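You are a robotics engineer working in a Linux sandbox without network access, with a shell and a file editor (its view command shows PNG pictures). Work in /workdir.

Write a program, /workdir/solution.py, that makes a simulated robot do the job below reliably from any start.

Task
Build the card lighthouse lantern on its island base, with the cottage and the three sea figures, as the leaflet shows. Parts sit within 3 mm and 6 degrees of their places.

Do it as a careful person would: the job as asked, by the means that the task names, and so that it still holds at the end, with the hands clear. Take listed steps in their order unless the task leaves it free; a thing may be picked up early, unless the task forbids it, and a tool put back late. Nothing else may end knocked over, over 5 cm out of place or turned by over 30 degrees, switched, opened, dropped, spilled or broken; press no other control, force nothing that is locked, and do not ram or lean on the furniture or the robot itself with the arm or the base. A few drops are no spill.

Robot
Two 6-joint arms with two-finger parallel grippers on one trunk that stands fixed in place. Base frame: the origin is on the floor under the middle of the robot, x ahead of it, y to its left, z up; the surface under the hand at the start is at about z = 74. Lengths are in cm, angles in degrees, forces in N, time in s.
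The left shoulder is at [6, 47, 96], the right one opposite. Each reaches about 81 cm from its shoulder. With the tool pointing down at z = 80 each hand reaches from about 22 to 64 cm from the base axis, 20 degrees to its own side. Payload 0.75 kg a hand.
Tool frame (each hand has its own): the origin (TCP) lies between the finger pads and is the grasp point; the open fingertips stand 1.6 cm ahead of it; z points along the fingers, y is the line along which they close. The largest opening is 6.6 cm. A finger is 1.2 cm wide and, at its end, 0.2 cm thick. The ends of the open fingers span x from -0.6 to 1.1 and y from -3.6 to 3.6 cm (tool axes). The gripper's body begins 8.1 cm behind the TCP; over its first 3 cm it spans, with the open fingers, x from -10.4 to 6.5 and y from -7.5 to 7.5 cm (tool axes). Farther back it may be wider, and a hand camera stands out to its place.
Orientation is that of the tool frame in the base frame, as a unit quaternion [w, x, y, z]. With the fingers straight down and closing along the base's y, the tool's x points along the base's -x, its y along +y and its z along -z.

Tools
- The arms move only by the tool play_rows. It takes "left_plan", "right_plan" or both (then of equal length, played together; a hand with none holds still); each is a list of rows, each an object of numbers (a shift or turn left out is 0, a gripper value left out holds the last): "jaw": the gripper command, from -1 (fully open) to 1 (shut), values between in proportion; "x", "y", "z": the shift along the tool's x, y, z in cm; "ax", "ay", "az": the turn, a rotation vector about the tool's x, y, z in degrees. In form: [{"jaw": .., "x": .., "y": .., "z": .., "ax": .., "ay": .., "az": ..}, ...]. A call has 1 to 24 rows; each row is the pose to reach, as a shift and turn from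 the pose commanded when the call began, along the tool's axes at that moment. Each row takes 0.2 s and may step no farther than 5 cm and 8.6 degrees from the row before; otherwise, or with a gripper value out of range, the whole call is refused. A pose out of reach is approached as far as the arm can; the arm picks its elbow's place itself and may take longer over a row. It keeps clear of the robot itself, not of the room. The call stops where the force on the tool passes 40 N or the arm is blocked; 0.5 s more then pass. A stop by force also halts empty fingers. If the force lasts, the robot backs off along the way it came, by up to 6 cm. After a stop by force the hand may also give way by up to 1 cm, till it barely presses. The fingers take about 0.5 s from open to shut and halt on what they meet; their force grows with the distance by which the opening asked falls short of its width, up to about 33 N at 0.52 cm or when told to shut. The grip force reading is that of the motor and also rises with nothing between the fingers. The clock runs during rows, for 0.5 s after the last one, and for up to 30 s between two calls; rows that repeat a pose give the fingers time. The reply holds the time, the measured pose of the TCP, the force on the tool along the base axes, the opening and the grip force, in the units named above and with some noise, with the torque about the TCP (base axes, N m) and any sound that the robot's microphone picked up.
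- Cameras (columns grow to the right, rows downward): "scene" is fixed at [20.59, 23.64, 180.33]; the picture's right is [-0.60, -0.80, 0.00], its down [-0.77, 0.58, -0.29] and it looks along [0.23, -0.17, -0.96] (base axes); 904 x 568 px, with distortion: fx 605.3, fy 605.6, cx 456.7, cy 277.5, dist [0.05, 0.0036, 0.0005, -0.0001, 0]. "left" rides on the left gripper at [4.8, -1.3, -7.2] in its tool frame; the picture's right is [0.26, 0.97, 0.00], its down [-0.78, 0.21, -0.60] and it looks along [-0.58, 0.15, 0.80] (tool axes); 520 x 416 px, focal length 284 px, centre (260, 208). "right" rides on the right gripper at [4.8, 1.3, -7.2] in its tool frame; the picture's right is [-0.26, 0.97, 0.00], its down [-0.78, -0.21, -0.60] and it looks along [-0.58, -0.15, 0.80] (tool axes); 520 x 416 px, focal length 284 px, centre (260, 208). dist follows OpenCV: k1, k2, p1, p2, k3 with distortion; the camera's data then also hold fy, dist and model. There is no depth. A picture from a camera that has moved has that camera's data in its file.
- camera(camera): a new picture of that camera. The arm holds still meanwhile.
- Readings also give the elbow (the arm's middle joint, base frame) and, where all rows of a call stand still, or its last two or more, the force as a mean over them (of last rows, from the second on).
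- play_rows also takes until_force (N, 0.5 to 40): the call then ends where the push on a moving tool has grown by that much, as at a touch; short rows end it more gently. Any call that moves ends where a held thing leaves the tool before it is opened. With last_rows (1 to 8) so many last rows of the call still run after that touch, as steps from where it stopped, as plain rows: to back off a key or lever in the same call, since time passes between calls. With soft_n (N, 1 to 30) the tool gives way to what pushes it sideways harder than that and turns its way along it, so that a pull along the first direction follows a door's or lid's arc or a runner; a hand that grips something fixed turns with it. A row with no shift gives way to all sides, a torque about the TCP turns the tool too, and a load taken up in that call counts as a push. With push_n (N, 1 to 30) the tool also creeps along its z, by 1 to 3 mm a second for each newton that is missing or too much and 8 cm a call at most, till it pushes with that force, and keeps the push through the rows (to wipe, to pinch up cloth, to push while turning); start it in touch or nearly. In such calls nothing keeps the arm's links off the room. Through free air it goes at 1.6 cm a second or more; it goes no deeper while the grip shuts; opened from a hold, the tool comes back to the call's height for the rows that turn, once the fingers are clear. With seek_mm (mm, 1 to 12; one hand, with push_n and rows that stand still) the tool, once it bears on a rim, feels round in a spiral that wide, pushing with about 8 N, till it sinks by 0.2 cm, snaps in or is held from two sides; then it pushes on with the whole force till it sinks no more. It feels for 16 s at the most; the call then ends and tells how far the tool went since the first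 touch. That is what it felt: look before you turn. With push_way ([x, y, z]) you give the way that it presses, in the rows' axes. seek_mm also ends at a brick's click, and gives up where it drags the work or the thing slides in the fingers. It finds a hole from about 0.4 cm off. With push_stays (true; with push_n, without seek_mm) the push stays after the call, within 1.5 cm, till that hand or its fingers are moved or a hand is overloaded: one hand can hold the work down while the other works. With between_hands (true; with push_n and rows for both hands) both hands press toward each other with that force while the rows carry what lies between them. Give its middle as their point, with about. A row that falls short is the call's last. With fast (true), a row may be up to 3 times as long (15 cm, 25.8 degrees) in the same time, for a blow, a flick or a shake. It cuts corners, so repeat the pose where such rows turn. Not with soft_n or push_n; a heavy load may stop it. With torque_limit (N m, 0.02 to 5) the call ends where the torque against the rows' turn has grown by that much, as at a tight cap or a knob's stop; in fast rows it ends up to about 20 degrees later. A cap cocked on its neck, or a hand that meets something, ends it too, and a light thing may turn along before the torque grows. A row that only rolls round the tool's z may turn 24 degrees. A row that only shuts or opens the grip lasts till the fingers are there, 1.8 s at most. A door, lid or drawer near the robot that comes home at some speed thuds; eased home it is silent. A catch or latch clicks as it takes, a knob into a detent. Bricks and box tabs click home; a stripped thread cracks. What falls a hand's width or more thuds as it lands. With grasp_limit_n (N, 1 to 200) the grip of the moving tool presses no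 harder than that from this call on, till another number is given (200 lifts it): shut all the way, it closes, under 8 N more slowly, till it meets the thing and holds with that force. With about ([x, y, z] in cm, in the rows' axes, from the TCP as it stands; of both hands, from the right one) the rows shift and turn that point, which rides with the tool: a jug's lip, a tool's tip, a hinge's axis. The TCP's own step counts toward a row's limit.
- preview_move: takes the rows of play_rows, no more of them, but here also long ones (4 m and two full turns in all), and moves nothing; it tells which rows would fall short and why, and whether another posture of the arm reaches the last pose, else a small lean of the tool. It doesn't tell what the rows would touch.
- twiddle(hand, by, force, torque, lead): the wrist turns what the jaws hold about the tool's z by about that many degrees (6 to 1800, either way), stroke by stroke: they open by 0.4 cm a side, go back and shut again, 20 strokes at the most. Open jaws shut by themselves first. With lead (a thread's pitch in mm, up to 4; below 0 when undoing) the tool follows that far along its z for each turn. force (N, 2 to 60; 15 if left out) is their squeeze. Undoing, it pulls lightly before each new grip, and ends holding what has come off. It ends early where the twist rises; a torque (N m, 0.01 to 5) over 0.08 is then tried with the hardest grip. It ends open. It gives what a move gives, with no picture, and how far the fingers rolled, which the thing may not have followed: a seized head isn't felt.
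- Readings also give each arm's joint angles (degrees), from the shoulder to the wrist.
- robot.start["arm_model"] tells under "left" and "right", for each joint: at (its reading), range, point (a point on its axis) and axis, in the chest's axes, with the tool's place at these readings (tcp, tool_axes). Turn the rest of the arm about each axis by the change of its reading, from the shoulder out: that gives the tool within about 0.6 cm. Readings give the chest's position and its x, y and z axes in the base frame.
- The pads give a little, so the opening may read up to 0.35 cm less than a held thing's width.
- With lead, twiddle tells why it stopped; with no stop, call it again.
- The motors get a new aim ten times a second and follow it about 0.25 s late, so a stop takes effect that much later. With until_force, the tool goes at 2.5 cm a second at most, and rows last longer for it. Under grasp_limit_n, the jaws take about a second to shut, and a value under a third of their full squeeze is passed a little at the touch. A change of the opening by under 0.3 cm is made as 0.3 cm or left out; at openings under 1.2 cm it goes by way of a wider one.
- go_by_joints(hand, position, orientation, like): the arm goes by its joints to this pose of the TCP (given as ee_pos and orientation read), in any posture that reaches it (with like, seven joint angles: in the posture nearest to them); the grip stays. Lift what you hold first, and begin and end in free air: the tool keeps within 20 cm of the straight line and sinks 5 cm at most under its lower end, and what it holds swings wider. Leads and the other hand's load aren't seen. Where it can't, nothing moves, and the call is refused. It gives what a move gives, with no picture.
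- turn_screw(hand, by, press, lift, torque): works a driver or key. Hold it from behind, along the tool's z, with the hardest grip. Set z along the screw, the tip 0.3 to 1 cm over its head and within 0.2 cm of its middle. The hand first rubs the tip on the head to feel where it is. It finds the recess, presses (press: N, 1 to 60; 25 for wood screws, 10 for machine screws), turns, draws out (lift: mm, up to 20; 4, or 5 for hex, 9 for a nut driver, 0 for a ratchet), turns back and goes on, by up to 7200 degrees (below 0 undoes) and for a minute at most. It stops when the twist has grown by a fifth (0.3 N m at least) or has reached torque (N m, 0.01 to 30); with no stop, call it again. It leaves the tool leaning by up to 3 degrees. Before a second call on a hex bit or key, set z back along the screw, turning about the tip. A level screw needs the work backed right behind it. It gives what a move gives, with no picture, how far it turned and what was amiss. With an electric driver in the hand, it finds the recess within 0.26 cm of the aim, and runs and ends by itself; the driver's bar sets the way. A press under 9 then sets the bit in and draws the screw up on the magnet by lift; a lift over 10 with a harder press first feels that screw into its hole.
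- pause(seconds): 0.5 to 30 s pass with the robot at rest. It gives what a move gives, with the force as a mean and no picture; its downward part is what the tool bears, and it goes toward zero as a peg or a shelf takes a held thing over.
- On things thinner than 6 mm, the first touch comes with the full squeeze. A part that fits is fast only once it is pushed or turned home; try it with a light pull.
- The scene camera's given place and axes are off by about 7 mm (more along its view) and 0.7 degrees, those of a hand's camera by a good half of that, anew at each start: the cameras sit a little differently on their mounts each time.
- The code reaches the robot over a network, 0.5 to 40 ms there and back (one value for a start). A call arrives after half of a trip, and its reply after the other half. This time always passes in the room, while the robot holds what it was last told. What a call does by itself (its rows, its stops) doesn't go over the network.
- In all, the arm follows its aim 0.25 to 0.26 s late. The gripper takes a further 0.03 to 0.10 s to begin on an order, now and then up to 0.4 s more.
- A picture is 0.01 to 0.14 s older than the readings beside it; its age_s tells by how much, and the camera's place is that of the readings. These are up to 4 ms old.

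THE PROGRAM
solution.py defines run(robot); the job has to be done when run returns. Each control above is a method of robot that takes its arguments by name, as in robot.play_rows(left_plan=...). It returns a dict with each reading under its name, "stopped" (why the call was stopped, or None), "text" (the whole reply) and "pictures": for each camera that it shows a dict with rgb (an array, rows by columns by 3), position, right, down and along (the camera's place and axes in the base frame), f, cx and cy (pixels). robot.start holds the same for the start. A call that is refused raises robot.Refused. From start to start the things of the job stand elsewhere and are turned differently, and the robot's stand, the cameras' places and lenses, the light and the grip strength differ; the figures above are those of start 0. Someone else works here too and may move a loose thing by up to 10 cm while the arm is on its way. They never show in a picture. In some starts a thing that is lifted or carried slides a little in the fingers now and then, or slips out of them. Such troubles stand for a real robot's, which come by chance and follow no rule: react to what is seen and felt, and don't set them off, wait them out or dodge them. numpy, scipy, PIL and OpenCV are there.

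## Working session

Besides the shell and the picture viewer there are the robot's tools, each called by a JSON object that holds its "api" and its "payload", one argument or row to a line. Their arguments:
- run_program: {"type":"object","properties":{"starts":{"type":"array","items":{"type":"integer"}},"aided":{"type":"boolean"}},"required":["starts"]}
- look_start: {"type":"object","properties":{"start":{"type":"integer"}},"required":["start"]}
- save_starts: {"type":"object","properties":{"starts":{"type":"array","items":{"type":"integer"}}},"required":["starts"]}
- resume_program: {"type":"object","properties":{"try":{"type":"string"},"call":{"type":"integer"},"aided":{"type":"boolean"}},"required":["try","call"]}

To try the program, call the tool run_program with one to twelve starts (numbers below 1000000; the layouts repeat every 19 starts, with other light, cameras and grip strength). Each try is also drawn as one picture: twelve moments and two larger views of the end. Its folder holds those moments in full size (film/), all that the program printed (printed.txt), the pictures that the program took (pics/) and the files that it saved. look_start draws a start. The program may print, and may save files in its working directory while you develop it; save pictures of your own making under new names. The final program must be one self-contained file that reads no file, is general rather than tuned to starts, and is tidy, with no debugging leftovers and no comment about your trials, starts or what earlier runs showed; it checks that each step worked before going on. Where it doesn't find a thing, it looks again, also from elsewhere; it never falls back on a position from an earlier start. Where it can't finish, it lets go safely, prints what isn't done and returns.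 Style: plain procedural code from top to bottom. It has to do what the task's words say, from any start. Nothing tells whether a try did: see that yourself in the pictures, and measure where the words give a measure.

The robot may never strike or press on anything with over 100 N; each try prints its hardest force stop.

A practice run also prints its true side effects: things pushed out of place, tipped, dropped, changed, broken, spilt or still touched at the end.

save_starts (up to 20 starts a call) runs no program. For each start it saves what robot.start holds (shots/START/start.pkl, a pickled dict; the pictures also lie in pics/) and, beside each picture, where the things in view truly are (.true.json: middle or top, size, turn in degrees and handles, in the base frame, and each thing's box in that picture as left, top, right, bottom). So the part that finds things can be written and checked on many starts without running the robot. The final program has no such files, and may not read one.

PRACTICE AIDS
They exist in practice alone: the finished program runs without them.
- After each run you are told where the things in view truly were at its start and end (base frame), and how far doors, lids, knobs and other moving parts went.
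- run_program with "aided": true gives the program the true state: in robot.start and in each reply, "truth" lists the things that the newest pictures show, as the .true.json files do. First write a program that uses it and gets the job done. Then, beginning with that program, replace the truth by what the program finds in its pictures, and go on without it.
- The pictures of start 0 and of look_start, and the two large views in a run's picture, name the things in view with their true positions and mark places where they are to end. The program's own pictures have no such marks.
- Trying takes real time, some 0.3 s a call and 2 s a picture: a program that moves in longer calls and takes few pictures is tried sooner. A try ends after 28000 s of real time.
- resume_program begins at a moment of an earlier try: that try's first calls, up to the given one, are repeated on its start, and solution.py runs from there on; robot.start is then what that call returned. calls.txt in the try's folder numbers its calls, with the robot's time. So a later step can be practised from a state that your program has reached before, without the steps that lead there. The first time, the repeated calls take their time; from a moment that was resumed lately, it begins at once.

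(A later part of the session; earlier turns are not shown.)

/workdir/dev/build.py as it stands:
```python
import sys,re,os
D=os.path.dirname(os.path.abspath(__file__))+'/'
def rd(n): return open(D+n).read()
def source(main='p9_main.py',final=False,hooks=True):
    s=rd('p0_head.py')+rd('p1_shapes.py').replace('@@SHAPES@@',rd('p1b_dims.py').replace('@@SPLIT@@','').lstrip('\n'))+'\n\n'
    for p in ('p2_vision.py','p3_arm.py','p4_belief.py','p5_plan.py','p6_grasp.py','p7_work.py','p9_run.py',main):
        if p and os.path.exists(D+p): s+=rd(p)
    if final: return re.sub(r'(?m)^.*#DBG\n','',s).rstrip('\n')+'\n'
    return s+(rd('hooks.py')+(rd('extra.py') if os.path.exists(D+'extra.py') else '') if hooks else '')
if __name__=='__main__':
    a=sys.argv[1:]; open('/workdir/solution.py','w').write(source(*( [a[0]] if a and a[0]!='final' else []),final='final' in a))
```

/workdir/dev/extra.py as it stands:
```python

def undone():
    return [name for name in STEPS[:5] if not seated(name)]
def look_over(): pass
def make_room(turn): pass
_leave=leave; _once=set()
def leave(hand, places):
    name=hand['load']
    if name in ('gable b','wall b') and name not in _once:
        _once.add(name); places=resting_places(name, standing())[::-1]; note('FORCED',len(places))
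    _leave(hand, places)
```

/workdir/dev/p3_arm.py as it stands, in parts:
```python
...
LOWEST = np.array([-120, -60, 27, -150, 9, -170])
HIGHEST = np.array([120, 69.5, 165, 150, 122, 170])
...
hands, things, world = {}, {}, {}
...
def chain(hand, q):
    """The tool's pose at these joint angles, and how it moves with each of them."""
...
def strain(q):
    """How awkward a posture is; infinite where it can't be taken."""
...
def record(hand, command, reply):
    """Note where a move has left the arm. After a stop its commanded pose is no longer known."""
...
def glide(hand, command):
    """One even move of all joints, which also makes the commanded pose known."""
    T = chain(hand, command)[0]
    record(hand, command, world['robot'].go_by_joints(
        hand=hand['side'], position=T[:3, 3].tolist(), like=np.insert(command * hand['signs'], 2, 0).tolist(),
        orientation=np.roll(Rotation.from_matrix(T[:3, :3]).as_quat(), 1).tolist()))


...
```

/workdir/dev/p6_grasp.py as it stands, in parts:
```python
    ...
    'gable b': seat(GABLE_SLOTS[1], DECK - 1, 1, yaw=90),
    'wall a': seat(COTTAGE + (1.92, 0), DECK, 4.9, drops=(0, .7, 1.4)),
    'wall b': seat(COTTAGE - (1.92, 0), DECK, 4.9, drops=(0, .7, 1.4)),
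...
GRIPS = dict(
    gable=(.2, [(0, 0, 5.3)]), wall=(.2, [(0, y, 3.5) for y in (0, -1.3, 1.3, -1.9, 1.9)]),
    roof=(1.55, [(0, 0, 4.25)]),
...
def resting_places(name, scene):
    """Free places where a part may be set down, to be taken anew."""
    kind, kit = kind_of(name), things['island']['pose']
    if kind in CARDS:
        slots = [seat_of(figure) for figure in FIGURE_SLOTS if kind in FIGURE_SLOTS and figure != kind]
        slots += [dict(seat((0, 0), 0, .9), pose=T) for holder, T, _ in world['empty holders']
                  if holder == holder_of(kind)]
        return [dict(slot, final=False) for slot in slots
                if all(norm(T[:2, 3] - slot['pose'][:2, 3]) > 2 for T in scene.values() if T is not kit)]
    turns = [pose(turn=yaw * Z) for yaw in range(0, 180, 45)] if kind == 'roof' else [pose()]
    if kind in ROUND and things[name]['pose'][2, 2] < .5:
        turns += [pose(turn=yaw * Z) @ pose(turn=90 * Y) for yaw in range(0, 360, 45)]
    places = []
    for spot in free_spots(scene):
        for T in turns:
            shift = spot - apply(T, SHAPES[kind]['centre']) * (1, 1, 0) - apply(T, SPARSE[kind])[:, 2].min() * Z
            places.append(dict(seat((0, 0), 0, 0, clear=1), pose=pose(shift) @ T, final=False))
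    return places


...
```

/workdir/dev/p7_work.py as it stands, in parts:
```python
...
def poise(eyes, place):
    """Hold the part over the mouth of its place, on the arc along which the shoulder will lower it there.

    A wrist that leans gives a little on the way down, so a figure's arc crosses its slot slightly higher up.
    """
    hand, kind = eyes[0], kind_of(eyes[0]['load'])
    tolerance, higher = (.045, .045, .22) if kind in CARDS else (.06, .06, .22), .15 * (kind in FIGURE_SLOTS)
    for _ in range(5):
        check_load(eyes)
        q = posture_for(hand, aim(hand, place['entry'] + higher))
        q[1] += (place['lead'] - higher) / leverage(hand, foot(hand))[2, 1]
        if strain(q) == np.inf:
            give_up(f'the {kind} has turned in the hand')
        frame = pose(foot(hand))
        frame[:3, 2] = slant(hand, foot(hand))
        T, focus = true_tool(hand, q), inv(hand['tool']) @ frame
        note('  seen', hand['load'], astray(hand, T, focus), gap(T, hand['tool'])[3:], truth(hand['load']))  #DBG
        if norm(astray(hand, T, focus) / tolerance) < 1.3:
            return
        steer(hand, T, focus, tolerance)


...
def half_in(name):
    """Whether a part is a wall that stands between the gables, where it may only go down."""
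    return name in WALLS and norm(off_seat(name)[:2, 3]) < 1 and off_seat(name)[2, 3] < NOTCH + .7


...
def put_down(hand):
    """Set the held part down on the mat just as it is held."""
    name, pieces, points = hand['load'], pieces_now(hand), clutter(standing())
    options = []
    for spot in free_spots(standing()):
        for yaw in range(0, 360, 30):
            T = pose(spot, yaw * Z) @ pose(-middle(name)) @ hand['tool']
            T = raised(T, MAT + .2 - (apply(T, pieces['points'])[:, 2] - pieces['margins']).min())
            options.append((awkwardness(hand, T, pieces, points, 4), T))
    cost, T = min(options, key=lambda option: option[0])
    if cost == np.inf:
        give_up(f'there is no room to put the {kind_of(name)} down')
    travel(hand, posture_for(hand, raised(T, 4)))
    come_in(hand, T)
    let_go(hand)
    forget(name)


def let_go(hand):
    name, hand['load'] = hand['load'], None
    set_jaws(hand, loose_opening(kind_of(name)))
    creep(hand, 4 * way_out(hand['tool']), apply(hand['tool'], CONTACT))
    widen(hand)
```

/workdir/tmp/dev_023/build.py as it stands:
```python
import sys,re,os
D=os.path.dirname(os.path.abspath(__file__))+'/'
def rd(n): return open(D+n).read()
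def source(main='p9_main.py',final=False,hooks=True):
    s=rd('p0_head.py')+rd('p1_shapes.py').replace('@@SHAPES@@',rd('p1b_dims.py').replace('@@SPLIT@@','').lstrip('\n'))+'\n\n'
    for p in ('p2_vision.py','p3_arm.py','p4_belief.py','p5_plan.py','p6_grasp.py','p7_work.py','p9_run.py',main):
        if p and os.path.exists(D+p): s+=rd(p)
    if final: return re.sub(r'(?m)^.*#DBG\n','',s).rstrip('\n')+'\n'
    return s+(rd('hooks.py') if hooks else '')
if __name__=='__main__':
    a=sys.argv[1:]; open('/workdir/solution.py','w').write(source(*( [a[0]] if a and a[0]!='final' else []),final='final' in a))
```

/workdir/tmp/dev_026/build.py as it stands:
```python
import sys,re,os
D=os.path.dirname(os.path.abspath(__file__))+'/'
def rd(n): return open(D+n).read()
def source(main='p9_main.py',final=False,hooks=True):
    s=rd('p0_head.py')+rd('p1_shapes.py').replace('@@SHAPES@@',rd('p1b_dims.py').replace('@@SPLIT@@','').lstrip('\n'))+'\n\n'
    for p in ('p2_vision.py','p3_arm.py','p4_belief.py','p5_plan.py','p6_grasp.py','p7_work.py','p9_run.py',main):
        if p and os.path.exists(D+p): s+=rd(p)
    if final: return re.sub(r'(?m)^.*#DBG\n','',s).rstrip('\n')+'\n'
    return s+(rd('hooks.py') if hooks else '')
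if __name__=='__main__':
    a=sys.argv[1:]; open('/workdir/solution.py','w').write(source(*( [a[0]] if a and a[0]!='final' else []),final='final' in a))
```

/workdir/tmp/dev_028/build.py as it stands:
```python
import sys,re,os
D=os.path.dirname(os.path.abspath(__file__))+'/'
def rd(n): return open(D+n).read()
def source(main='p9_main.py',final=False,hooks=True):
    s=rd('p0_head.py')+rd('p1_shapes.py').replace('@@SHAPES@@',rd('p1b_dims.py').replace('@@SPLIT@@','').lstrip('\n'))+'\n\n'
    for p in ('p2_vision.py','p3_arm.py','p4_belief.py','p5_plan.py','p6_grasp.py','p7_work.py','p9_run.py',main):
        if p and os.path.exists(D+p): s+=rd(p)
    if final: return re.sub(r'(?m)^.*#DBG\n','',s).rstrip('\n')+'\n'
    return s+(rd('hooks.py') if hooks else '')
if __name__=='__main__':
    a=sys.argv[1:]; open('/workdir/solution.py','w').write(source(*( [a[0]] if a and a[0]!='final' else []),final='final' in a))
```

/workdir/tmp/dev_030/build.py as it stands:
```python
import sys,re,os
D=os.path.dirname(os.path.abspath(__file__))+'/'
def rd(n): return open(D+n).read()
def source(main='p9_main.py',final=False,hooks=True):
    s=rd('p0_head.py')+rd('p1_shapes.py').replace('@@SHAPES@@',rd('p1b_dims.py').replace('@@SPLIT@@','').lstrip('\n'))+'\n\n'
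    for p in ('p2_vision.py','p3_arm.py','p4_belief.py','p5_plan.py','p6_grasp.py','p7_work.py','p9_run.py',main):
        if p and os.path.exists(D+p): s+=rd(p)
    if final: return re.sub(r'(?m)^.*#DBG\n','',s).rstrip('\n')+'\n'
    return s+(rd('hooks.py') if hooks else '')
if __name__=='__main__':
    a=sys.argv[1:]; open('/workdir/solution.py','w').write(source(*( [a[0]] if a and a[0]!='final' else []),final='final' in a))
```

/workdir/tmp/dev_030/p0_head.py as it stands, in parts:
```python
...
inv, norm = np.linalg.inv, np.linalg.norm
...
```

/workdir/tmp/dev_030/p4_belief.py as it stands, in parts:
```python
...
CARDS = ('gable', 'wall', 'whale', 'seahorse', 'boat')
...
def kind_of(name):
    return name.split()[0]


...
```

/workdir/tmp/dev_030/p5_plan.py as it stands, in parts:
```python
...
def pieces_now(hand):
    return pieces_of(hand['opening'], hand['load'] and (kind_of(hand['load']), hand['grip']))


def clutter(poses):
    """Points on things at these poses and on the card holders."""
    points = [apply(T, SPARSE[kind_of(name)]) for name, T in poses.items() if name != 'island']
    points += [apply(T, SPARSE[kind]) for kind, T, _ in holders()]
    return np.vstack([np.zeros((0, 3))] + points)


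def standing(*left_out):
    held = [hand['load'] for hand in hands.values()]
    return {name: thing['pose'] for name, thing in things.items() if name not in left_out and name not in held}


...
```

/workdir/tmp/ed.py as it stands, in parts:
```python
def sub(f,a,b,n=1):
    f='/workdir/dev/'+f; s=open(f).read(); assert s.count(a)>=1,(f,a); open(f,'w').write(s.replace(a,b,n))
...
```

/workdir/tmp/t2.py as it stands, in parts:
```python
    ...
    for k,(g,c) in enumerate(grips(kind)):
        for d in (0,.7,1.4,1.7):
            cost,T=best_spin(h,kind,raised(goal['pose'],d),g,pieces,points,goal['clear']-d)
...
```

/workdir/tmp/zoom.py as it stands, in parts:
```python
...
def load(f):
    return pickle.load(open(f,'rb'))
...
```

```bash
cd /workdir; export OMP_NUM_THREADS=1; cat > tmp/el2.py <<'E'
import glob,re,sys,numpy as np
np.set_printoptions(precision=2, suppress=True, linewidth=200)
num=lambda s:[float(x) for x in re.findall(r'-?\d+\.\d+',s)]
A=[]
for f in sorted(glob.glob('/workdir/runs/0[23]*/log.txt')):
    if int(f.split('/')[3][:3])<int(sys.argv[1]): continue
    E=[]
    for l in open(f):
        t=l.split(None,1)[1] if ' ' in l else ''
        if t.startswith('steer'): sag=num(t)[3:]; E=[]
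        elif t.startswith('ease'): E.append(num(t)[8])
        elif t.startswith('in ') and E: A.append([num(t)[5],sag[2],np.mean(E),np.sum(E),np.max(np.abs(E))])
A=np.array(A)
for a,b in ((25,35),(35,42),(42,48),(48,55),(55,65),(65,80),(80,130)):
    m=(A[:,0]>a)&(A[:,0]<=b); print(a,b,m.sum(),A[m,1:].mean(0),A[m,1:].std(0))
E
python tmp/el2.py 28; python - <<'E'
import sys; sys.path.insert(0,'/workdir/dev')
from full import *
s=pickle.load(open('/workdir/shots/0/start.pkl','rb')); m=s['arm_model']['right']
print(np.array(m['point']),m['at'],m['tcp'])
E
```

```text
25 35 7 [-0.01 -0.12 -1.08  0.59] [0.29 0.14 1.12 0.28]
35 42 12 [-0.05 -0.05 -0.15  0.26] [0.16 0.09 0.37 0.2 ]
42 48 44 [ 0.   -0.03 -0.21  0.23] [0.23 0.05 0.35 0.16]
48 55 70 [-0.01 -0.01 -0.04  0.14] [0.17 0.06 0.21 0.09]
55 65 282 [-0.    0.   -0.01  0.09] [0.14 0.04 0.11 0.06]
65 80 98 [ 0.03 -0.01 -0.02  0.09] [0.13 0.04 0.1  0.05]
80 130 7 [ 0.06 -0.01 -0.03  0.04] [0.16 0.02 0.04 0.03]
[[  6.   -47.    -4.81]
 [  6.   -47.     0.  ]
 [  6.   -47.     0.  ]
 [ 14.8  -35.8   27.07]
 [ 27.15 -20.07  27.47]
 [ 33.32 -12.21  27.67]
 [ 33.24 -12.33  17.2 ]] [51.85, 16.52, 0.0, 72.33, -0.02, 91.93, 51.8] [33.17, -12.43, 7.7]
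```

```bash
cd /workdir; cat > tmp/e10.py <<'E'
from ed import *
sub('p6_grasp.py',"(0, -1.3, 1.3, -1.9, 1.9)","(0, -.7, .7, -1.3, 1.3, -1.7, 1.7)")
sub('p6_grasp.py',"drops=(0, .7, 1.4)","drops=(0, .8, 1.35, 1.65)",2)
sub('p6_grasp.py','''    kind, kit = kind_of(name), things['island']['pose']
    if kind in CARDS:''','''    kind, kit = kind_of(name), things['island']['pose']
    if half_in(name):
        return []
    if kind in CARDS:''')
sub('p3_arm.py','''    T = chain(hand, command)[0]
    record(hand, command, world''','''    command = np.minimum(command, HIGHEST)
    T = chain(hand, command)[0]
    record(hand, command, world''')
sub('p7_work.py',"        if strain(q) == np.inf:\n","        if norm(q - np.clip(q, LOWEST, HIGHEST)) > 1:\n")
sub('p7_work.py','''    """Set the held part down on the mat just as it is held."""
    name, pieces, points = hand['load'], pieces_now(hand), clutter(standing())
''','''    """Set the held part down on the mat just as it is held. A wall between the gables stays there."""
    name, pieces, points = hand['load'], pieces_now(hand), clutter(standing())
    if half_in(name):
        return let_go(hand)
''')
E
cd dev; PYTHONPATH=../tmp python ../tmp/e10.py; mv extra.py ../tmp/extra_cottage.py; cd ..; export OMP_NUM_THREADS=1; sed -i 's/(0,.7,1.4,1.7)/goal["drops"]/' tmp/t2.py; python tmp/t2.py 30_65 24 "wall a" | head -6; python tmp/t2.py 30_57 25 "wall a" | head -4; (python tmp/pl.py 0 1 2 3 4 5 6 7 8 > tmp/o1.txt & python tmp/pl.py 9 10 11 12 13 14 15 16 17 18 > tmp/o2.txt; wait); cat tmp/o1.txt tmp/o2.txt
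```

```text
[56.76 -3.28 76.46] [-0.99 -0.09  0.28  2.7  -0.68  0.6  -0.01  0.    0.01 -0.22 -1.17  0.05 -0.03 -0.06  0.01  0.11  0.11  0.06]
4.70 right 50 0.70 1.65 3.62 0.49 [ 31.18  66.46  37.1   48.34  58.82 -81.68] [ 31.18  63.48  36.56  46.73  61.08 -78.53] 0.14109802
5.32 right 55 1.70 1.65 3.95 0.66 [ 31.05  67.69  37.47  55.08  57.43 -86.48] [ 31.06  64.36  37.62  53.39  59.17 -83.32] 0.23958588
5.46 right 50 1.30 1.65 4.30 0.53 [ 31.68  67.78  34.43  47.62  59.3  -80.09] [ 31.68  64.84  33.84  46.06  61.6  -76.98] 0.42916107
6.29 right 50 1.30 1.35 5.20 0.53 [ 31.68  68.09  34.4   47.75  59.13 -80.34] [ 31.68  64.84  33.84  46.06  61.6  -76.98] 0.1659851
7.20 right 50 1.70 1.65 5.97 0.57 [ 32.02  68.76  32.45  47.1   59.7  -78.95] [ 32.02  65.86  31.8   45.56  62.02 -75.86] 0.46042252
[56.28 -2.37 76.47] [-0.44 -0.01  0.59  0.23  1.78 -0.77 -0.01 -0.02  0.09  0.19  0.17  0.26 -0.03  0.02  0.02  0.09  0.22  0.05]
2.71 right 50 1.30 1.65 1.53 0.55 [ 31.18  63.45  43.08  52.49  53.64 -83.03] [ 31.18  60.33  42.71  50.68  55.8  -79.75] 0.4809723
2.71 right 45 0.70 1.65 1.74 0.43 [ 31.75  63.33  40.66  45.21  55.7  -77.02] [ 31.75  60.53  39.69  43.61  58.38 -73.93] 0.4856491
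3.03 right 45 1.30 1.65 1.98 0.46 [ 32.25  64.51  38.26  44.57  56.21 -75.61] [ 32.24  61.78  37.22  43.01  58.94 -72.55] 0.75624084
0 20 gablea:r1.8 gableb:r0.8 walla:r3.9 wallb:r1.3 roof:r1.3 d1:l0.1 d2:l0.1 d3:l0.1 d4:l0.2 d5:l0.2 galler:l0.4 light:l0.8 glazin:l0.3 dome:l0.3 whale*:r2.9 whale:l1.2 seahor:r0.7 boat:r0.2
1 17 gablea:r0.6 gableb:r0.4 walla:r1.4 wallb:r0.6 roof:r0.5 d1:l0.3 d2:l0.3 d3:l0.3 d4:l0.3 d5:l0.4 galler:l0.5 light:l1.0 glazin:l0.4 dome:l0.5 whale:r1.3 seahor:r0.3 boat:r0.0
2 16 gablea:r0.6 gableb:r0.4 walla:r1.4 wallb:r0.6 roof:r0.7 d1:l0.3 d2:l0.2 d3:l0.3 d4:l0.3 d5:l1.7 galler:l0.5 light:l1.0 glazin:l0.5 dome:l0.5 whale:r1.3 seahor:r0.3 boat:r0.0
3 16 gablea:r0.6 gableb:r0.4 walla:r1.4 wallb:r0.6 roof:r0.5 d1:l0.2 d2:l0.3 d3:l0.3 d4:l0.3 d5:l0.3 galler:l0.5 light:l1.3 glazin:l1.1 dome:l0.5 whale:r1.3 seahor:r0.3 boat:r0.0
4 22 gablea:r0.1 gableb:r0.0 walla:r0.1 wallb:r0.0 roof:r0.2 d1:l0.3 d2:l0.3 d3:l0.4 d4:l0.3 d5:r0.3 galler:l0.6 light:l1.0 glazin:l0.4 dome:l0.5 whale:r1.1 seahor:r0.0 boat:r0.0
5 17 gablea:r0.6 gableb:r0.4 walla:r1.4 wallb:r0.6 roof:r0.4 d1:l0.2 d2:l0.3 d3:l0.3 d4:l0.3 d5:l0.4 galler:l0.5 light:l1.1 glazin:l0.6 dome:l0.5 whale:r1.3 seahor:r0.3 boat:r0.0
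6 21 gablea:r0.1 gableb:r0.0 walla:r0.1 wallb:r0.0 roof:r0.2 d1:l0.3 d2:l1.7 d3:l0.3 d4:l0.3 d5:r0.3 galler:l0.6 light:l1.0 glazin:l0.4 dome:r0.4 whale:r1.1 seahor:r0.0 boat:r0.0
7 17 gablea:r0.6 gableb:r0.4 walla:r1.4 wallb:r0.6 roof:r0.4 d1:l0.3 d2:l0.3 d3:l1.2 d4:l0.3 d5:l0.3 galler:l0.5 light:l1.0 glazin:l0.4 dome:l0.5 whale:r1.3 seahor:r0.3 boat:r0.0
8 20 gablea:r1.8 gableb:r0.8 walla:r3.9 wallb:r1.3 roof:r1.2 d1:l0.1 d2:l0.1 d3:l0.2 d4:l0.2 d5:l0.2 galler:l0.4 light:l0.8 glazin:l0.2 dome:l0.4 whale*:r2.9 whale:l1.2 seahor:r0.7 boat:r0.2Traceback (most recent call last):
  File "/workdir/tmp/pl.py", line 32, in <module>
    make_room(name); move(name,standing(name))
    ~~~~~~~~~^^^^^^
  File "sol", line 2045, in make_room
  File "sol", line 2032, in move
  File "sol", line 1638, in take
  File "sol", line 1612, in approach
  File "sol", line 1351, in travel
  File "sol", line 736, in drive
  File "sol", line 718, in play
KeyError: 'robot'
```

```bash
cd /workdir; export OMP_NUM_THREADS=1; sed -i 's/^    try:/    import full; full.move=move\n    try:/' tmp/pl.py; (python tmp/pl.py 9 10 11 12 13 > tmp/o1.txt & python tmp/pl.py 14 15 16 17 18 > tmp/o2.txt; wait); cat tmp/o1.txt tmp/o2.txt; python dev/build.py; python tmp/undef.py
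```

```text
9 23 light*:r3.2 gablea:r0.6 gableb:r0.4 walla:r1.4 wallb:r0.6 roof:r0.4 d1:l0.3 d2:l0.3 d3:l0.5 d4:l0.3 d5:l0.4 galler:l0.6 light:l1.0 glazin:l0.4 dome:l0.5 whale:r1.3 seahor:r0.3 boat:r0.0
10 23 gablea:r0.6 gableb:r0.4 walla:r1.4 wallb:r0.6 roof:r0.5 d1:l0.2 d2:l0.3 d3:l0.3 d4:l0.3 d5:l4.2 galler:l0.3 light:l1.0 glazin:l0.4 dome:l0.5 whale:r1.3 seahor:r0.3 boat:r0.0
11 22 gablea:r0.8 gableb:r0.2 walla:r1.0 wallb:r0.5 roof:r0.4 d1:l0.0 d2:l0.1 d3:l0.0 d4:l0.1 d5:l0.1 galler:l0.2 light:l2.3 glazin:l0.1 dome:l0.2 whale:r1.3 seahor:r0.3 boat:r0.0
12 20 gablea:r0.1 gableb:r0.1 walla:r0.4 wallb:r0.1 roof:r0.2 d1:l1.3 d2:r0.2 d3:r0.7 d4:l0.9 d5:l1.0 galler:l1.3 light:r1.0 glazin:l1.3 dome:r0.5 whale:r1.0 seahor:r0.0 boat:r0.0
13 37 gablea:r0.6 gableb:r0.4 walla:r1.4 wallb:r0.6 roof:r0.6 d1:l0.3 d2:l0.3 d3:l0.3 d4:l0.3 d5:l0.4 galler:l0.6 light*:l5.4 light:l1.6 glazin:l0.4 dome:l0.5 whale:r1.3 seahor:r0.3 boat:r0.0
14 20 gablea:r0.6 gableb:r0.4 walla:r1.4 wallb:r0.6 roof:r0.4 d1:l0.2 d2:l0.3 d3:l0.3 d4:l0.3 d5:l0.5 galler:l0.5 light:l1.1 glazin:l0.4 dome:l0.5 whale:r1.3 seahor:r0.3 boat:r0.0
15 18 gablea:r0.6 gableb:r0.4 walla:r1.4 wallb:r0.6 roof:r0.6 d1:l0.3 d2:l0.3 d3:l0.3 d4:l0.3 d5:l0.4 galler:l0.5 light:l1.1 glazin:l0.4 dome:l0.5 whale:r1.3 seahor:r0.3 boat:r0.0
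16 20 gablea:r0.6 gableb:r0.4 walla:r1.4 wallb:r0.6 roof:r0.5 d1:l0.2 d2:l0.3 d3:l0.3 d4:l0.3 d5:l0.4 galler:l0.5 light:l1.0 glazin:l0.4 dome:l0.5 whale:r1.3 seahor:r0.3 boat:r0.0
17 18 gablea:r0.6 gableb:r0.4 walla:r1.4 wallb:r0.6 roof:r0.6 d1:l0.3 d2:l0.2 d3:l0.3 d4:l0.3 d5:l0.4 galler:l0.5 light:l1.1 glazin:l0.4 dome:l0.5 whale:r1.3 seahor:r0.3 boat:r0.0
18 20 gablea:r0.3 gableb:r0.1 walla:r0.4 wallb:r0.1 roof:r0.2 d1:l0.1 d2:l0.1 d3:l0.1 d4:l0.2 d5:l0.2 galler:l0.4 light:l0.8 glazin:l0.2 dome:l0.3 whale:r1.1 seahor:r0.1 boat:r0.0
unused _os
```

```bash
cd /workdir; ls; ls dev; ls dev/extra.py 2>/dev/null; export OMP_NUM_THREADS=1; python dev/build.py; python tmp/undef.py; wc solution.py
```

```text
dev
pics
runs
shots
solution.py
start0
tmp
build.py
calib.py
core.py
full.py
hooks.py
kin0.py
lib0.py
m_all.py
m_ease.py
m_rep.py
m_slot.py
m_survey.py
p0_head.py
p1_shapes.py
p1b_dims.py
p2_vision.py
p3_arm.py
p4_belief.py
p5_plan.py
p6_grasp.py
p7_work.py
p9_main.py
p9_run.py
unused _os
  2172  13157 101282 solution.py
```

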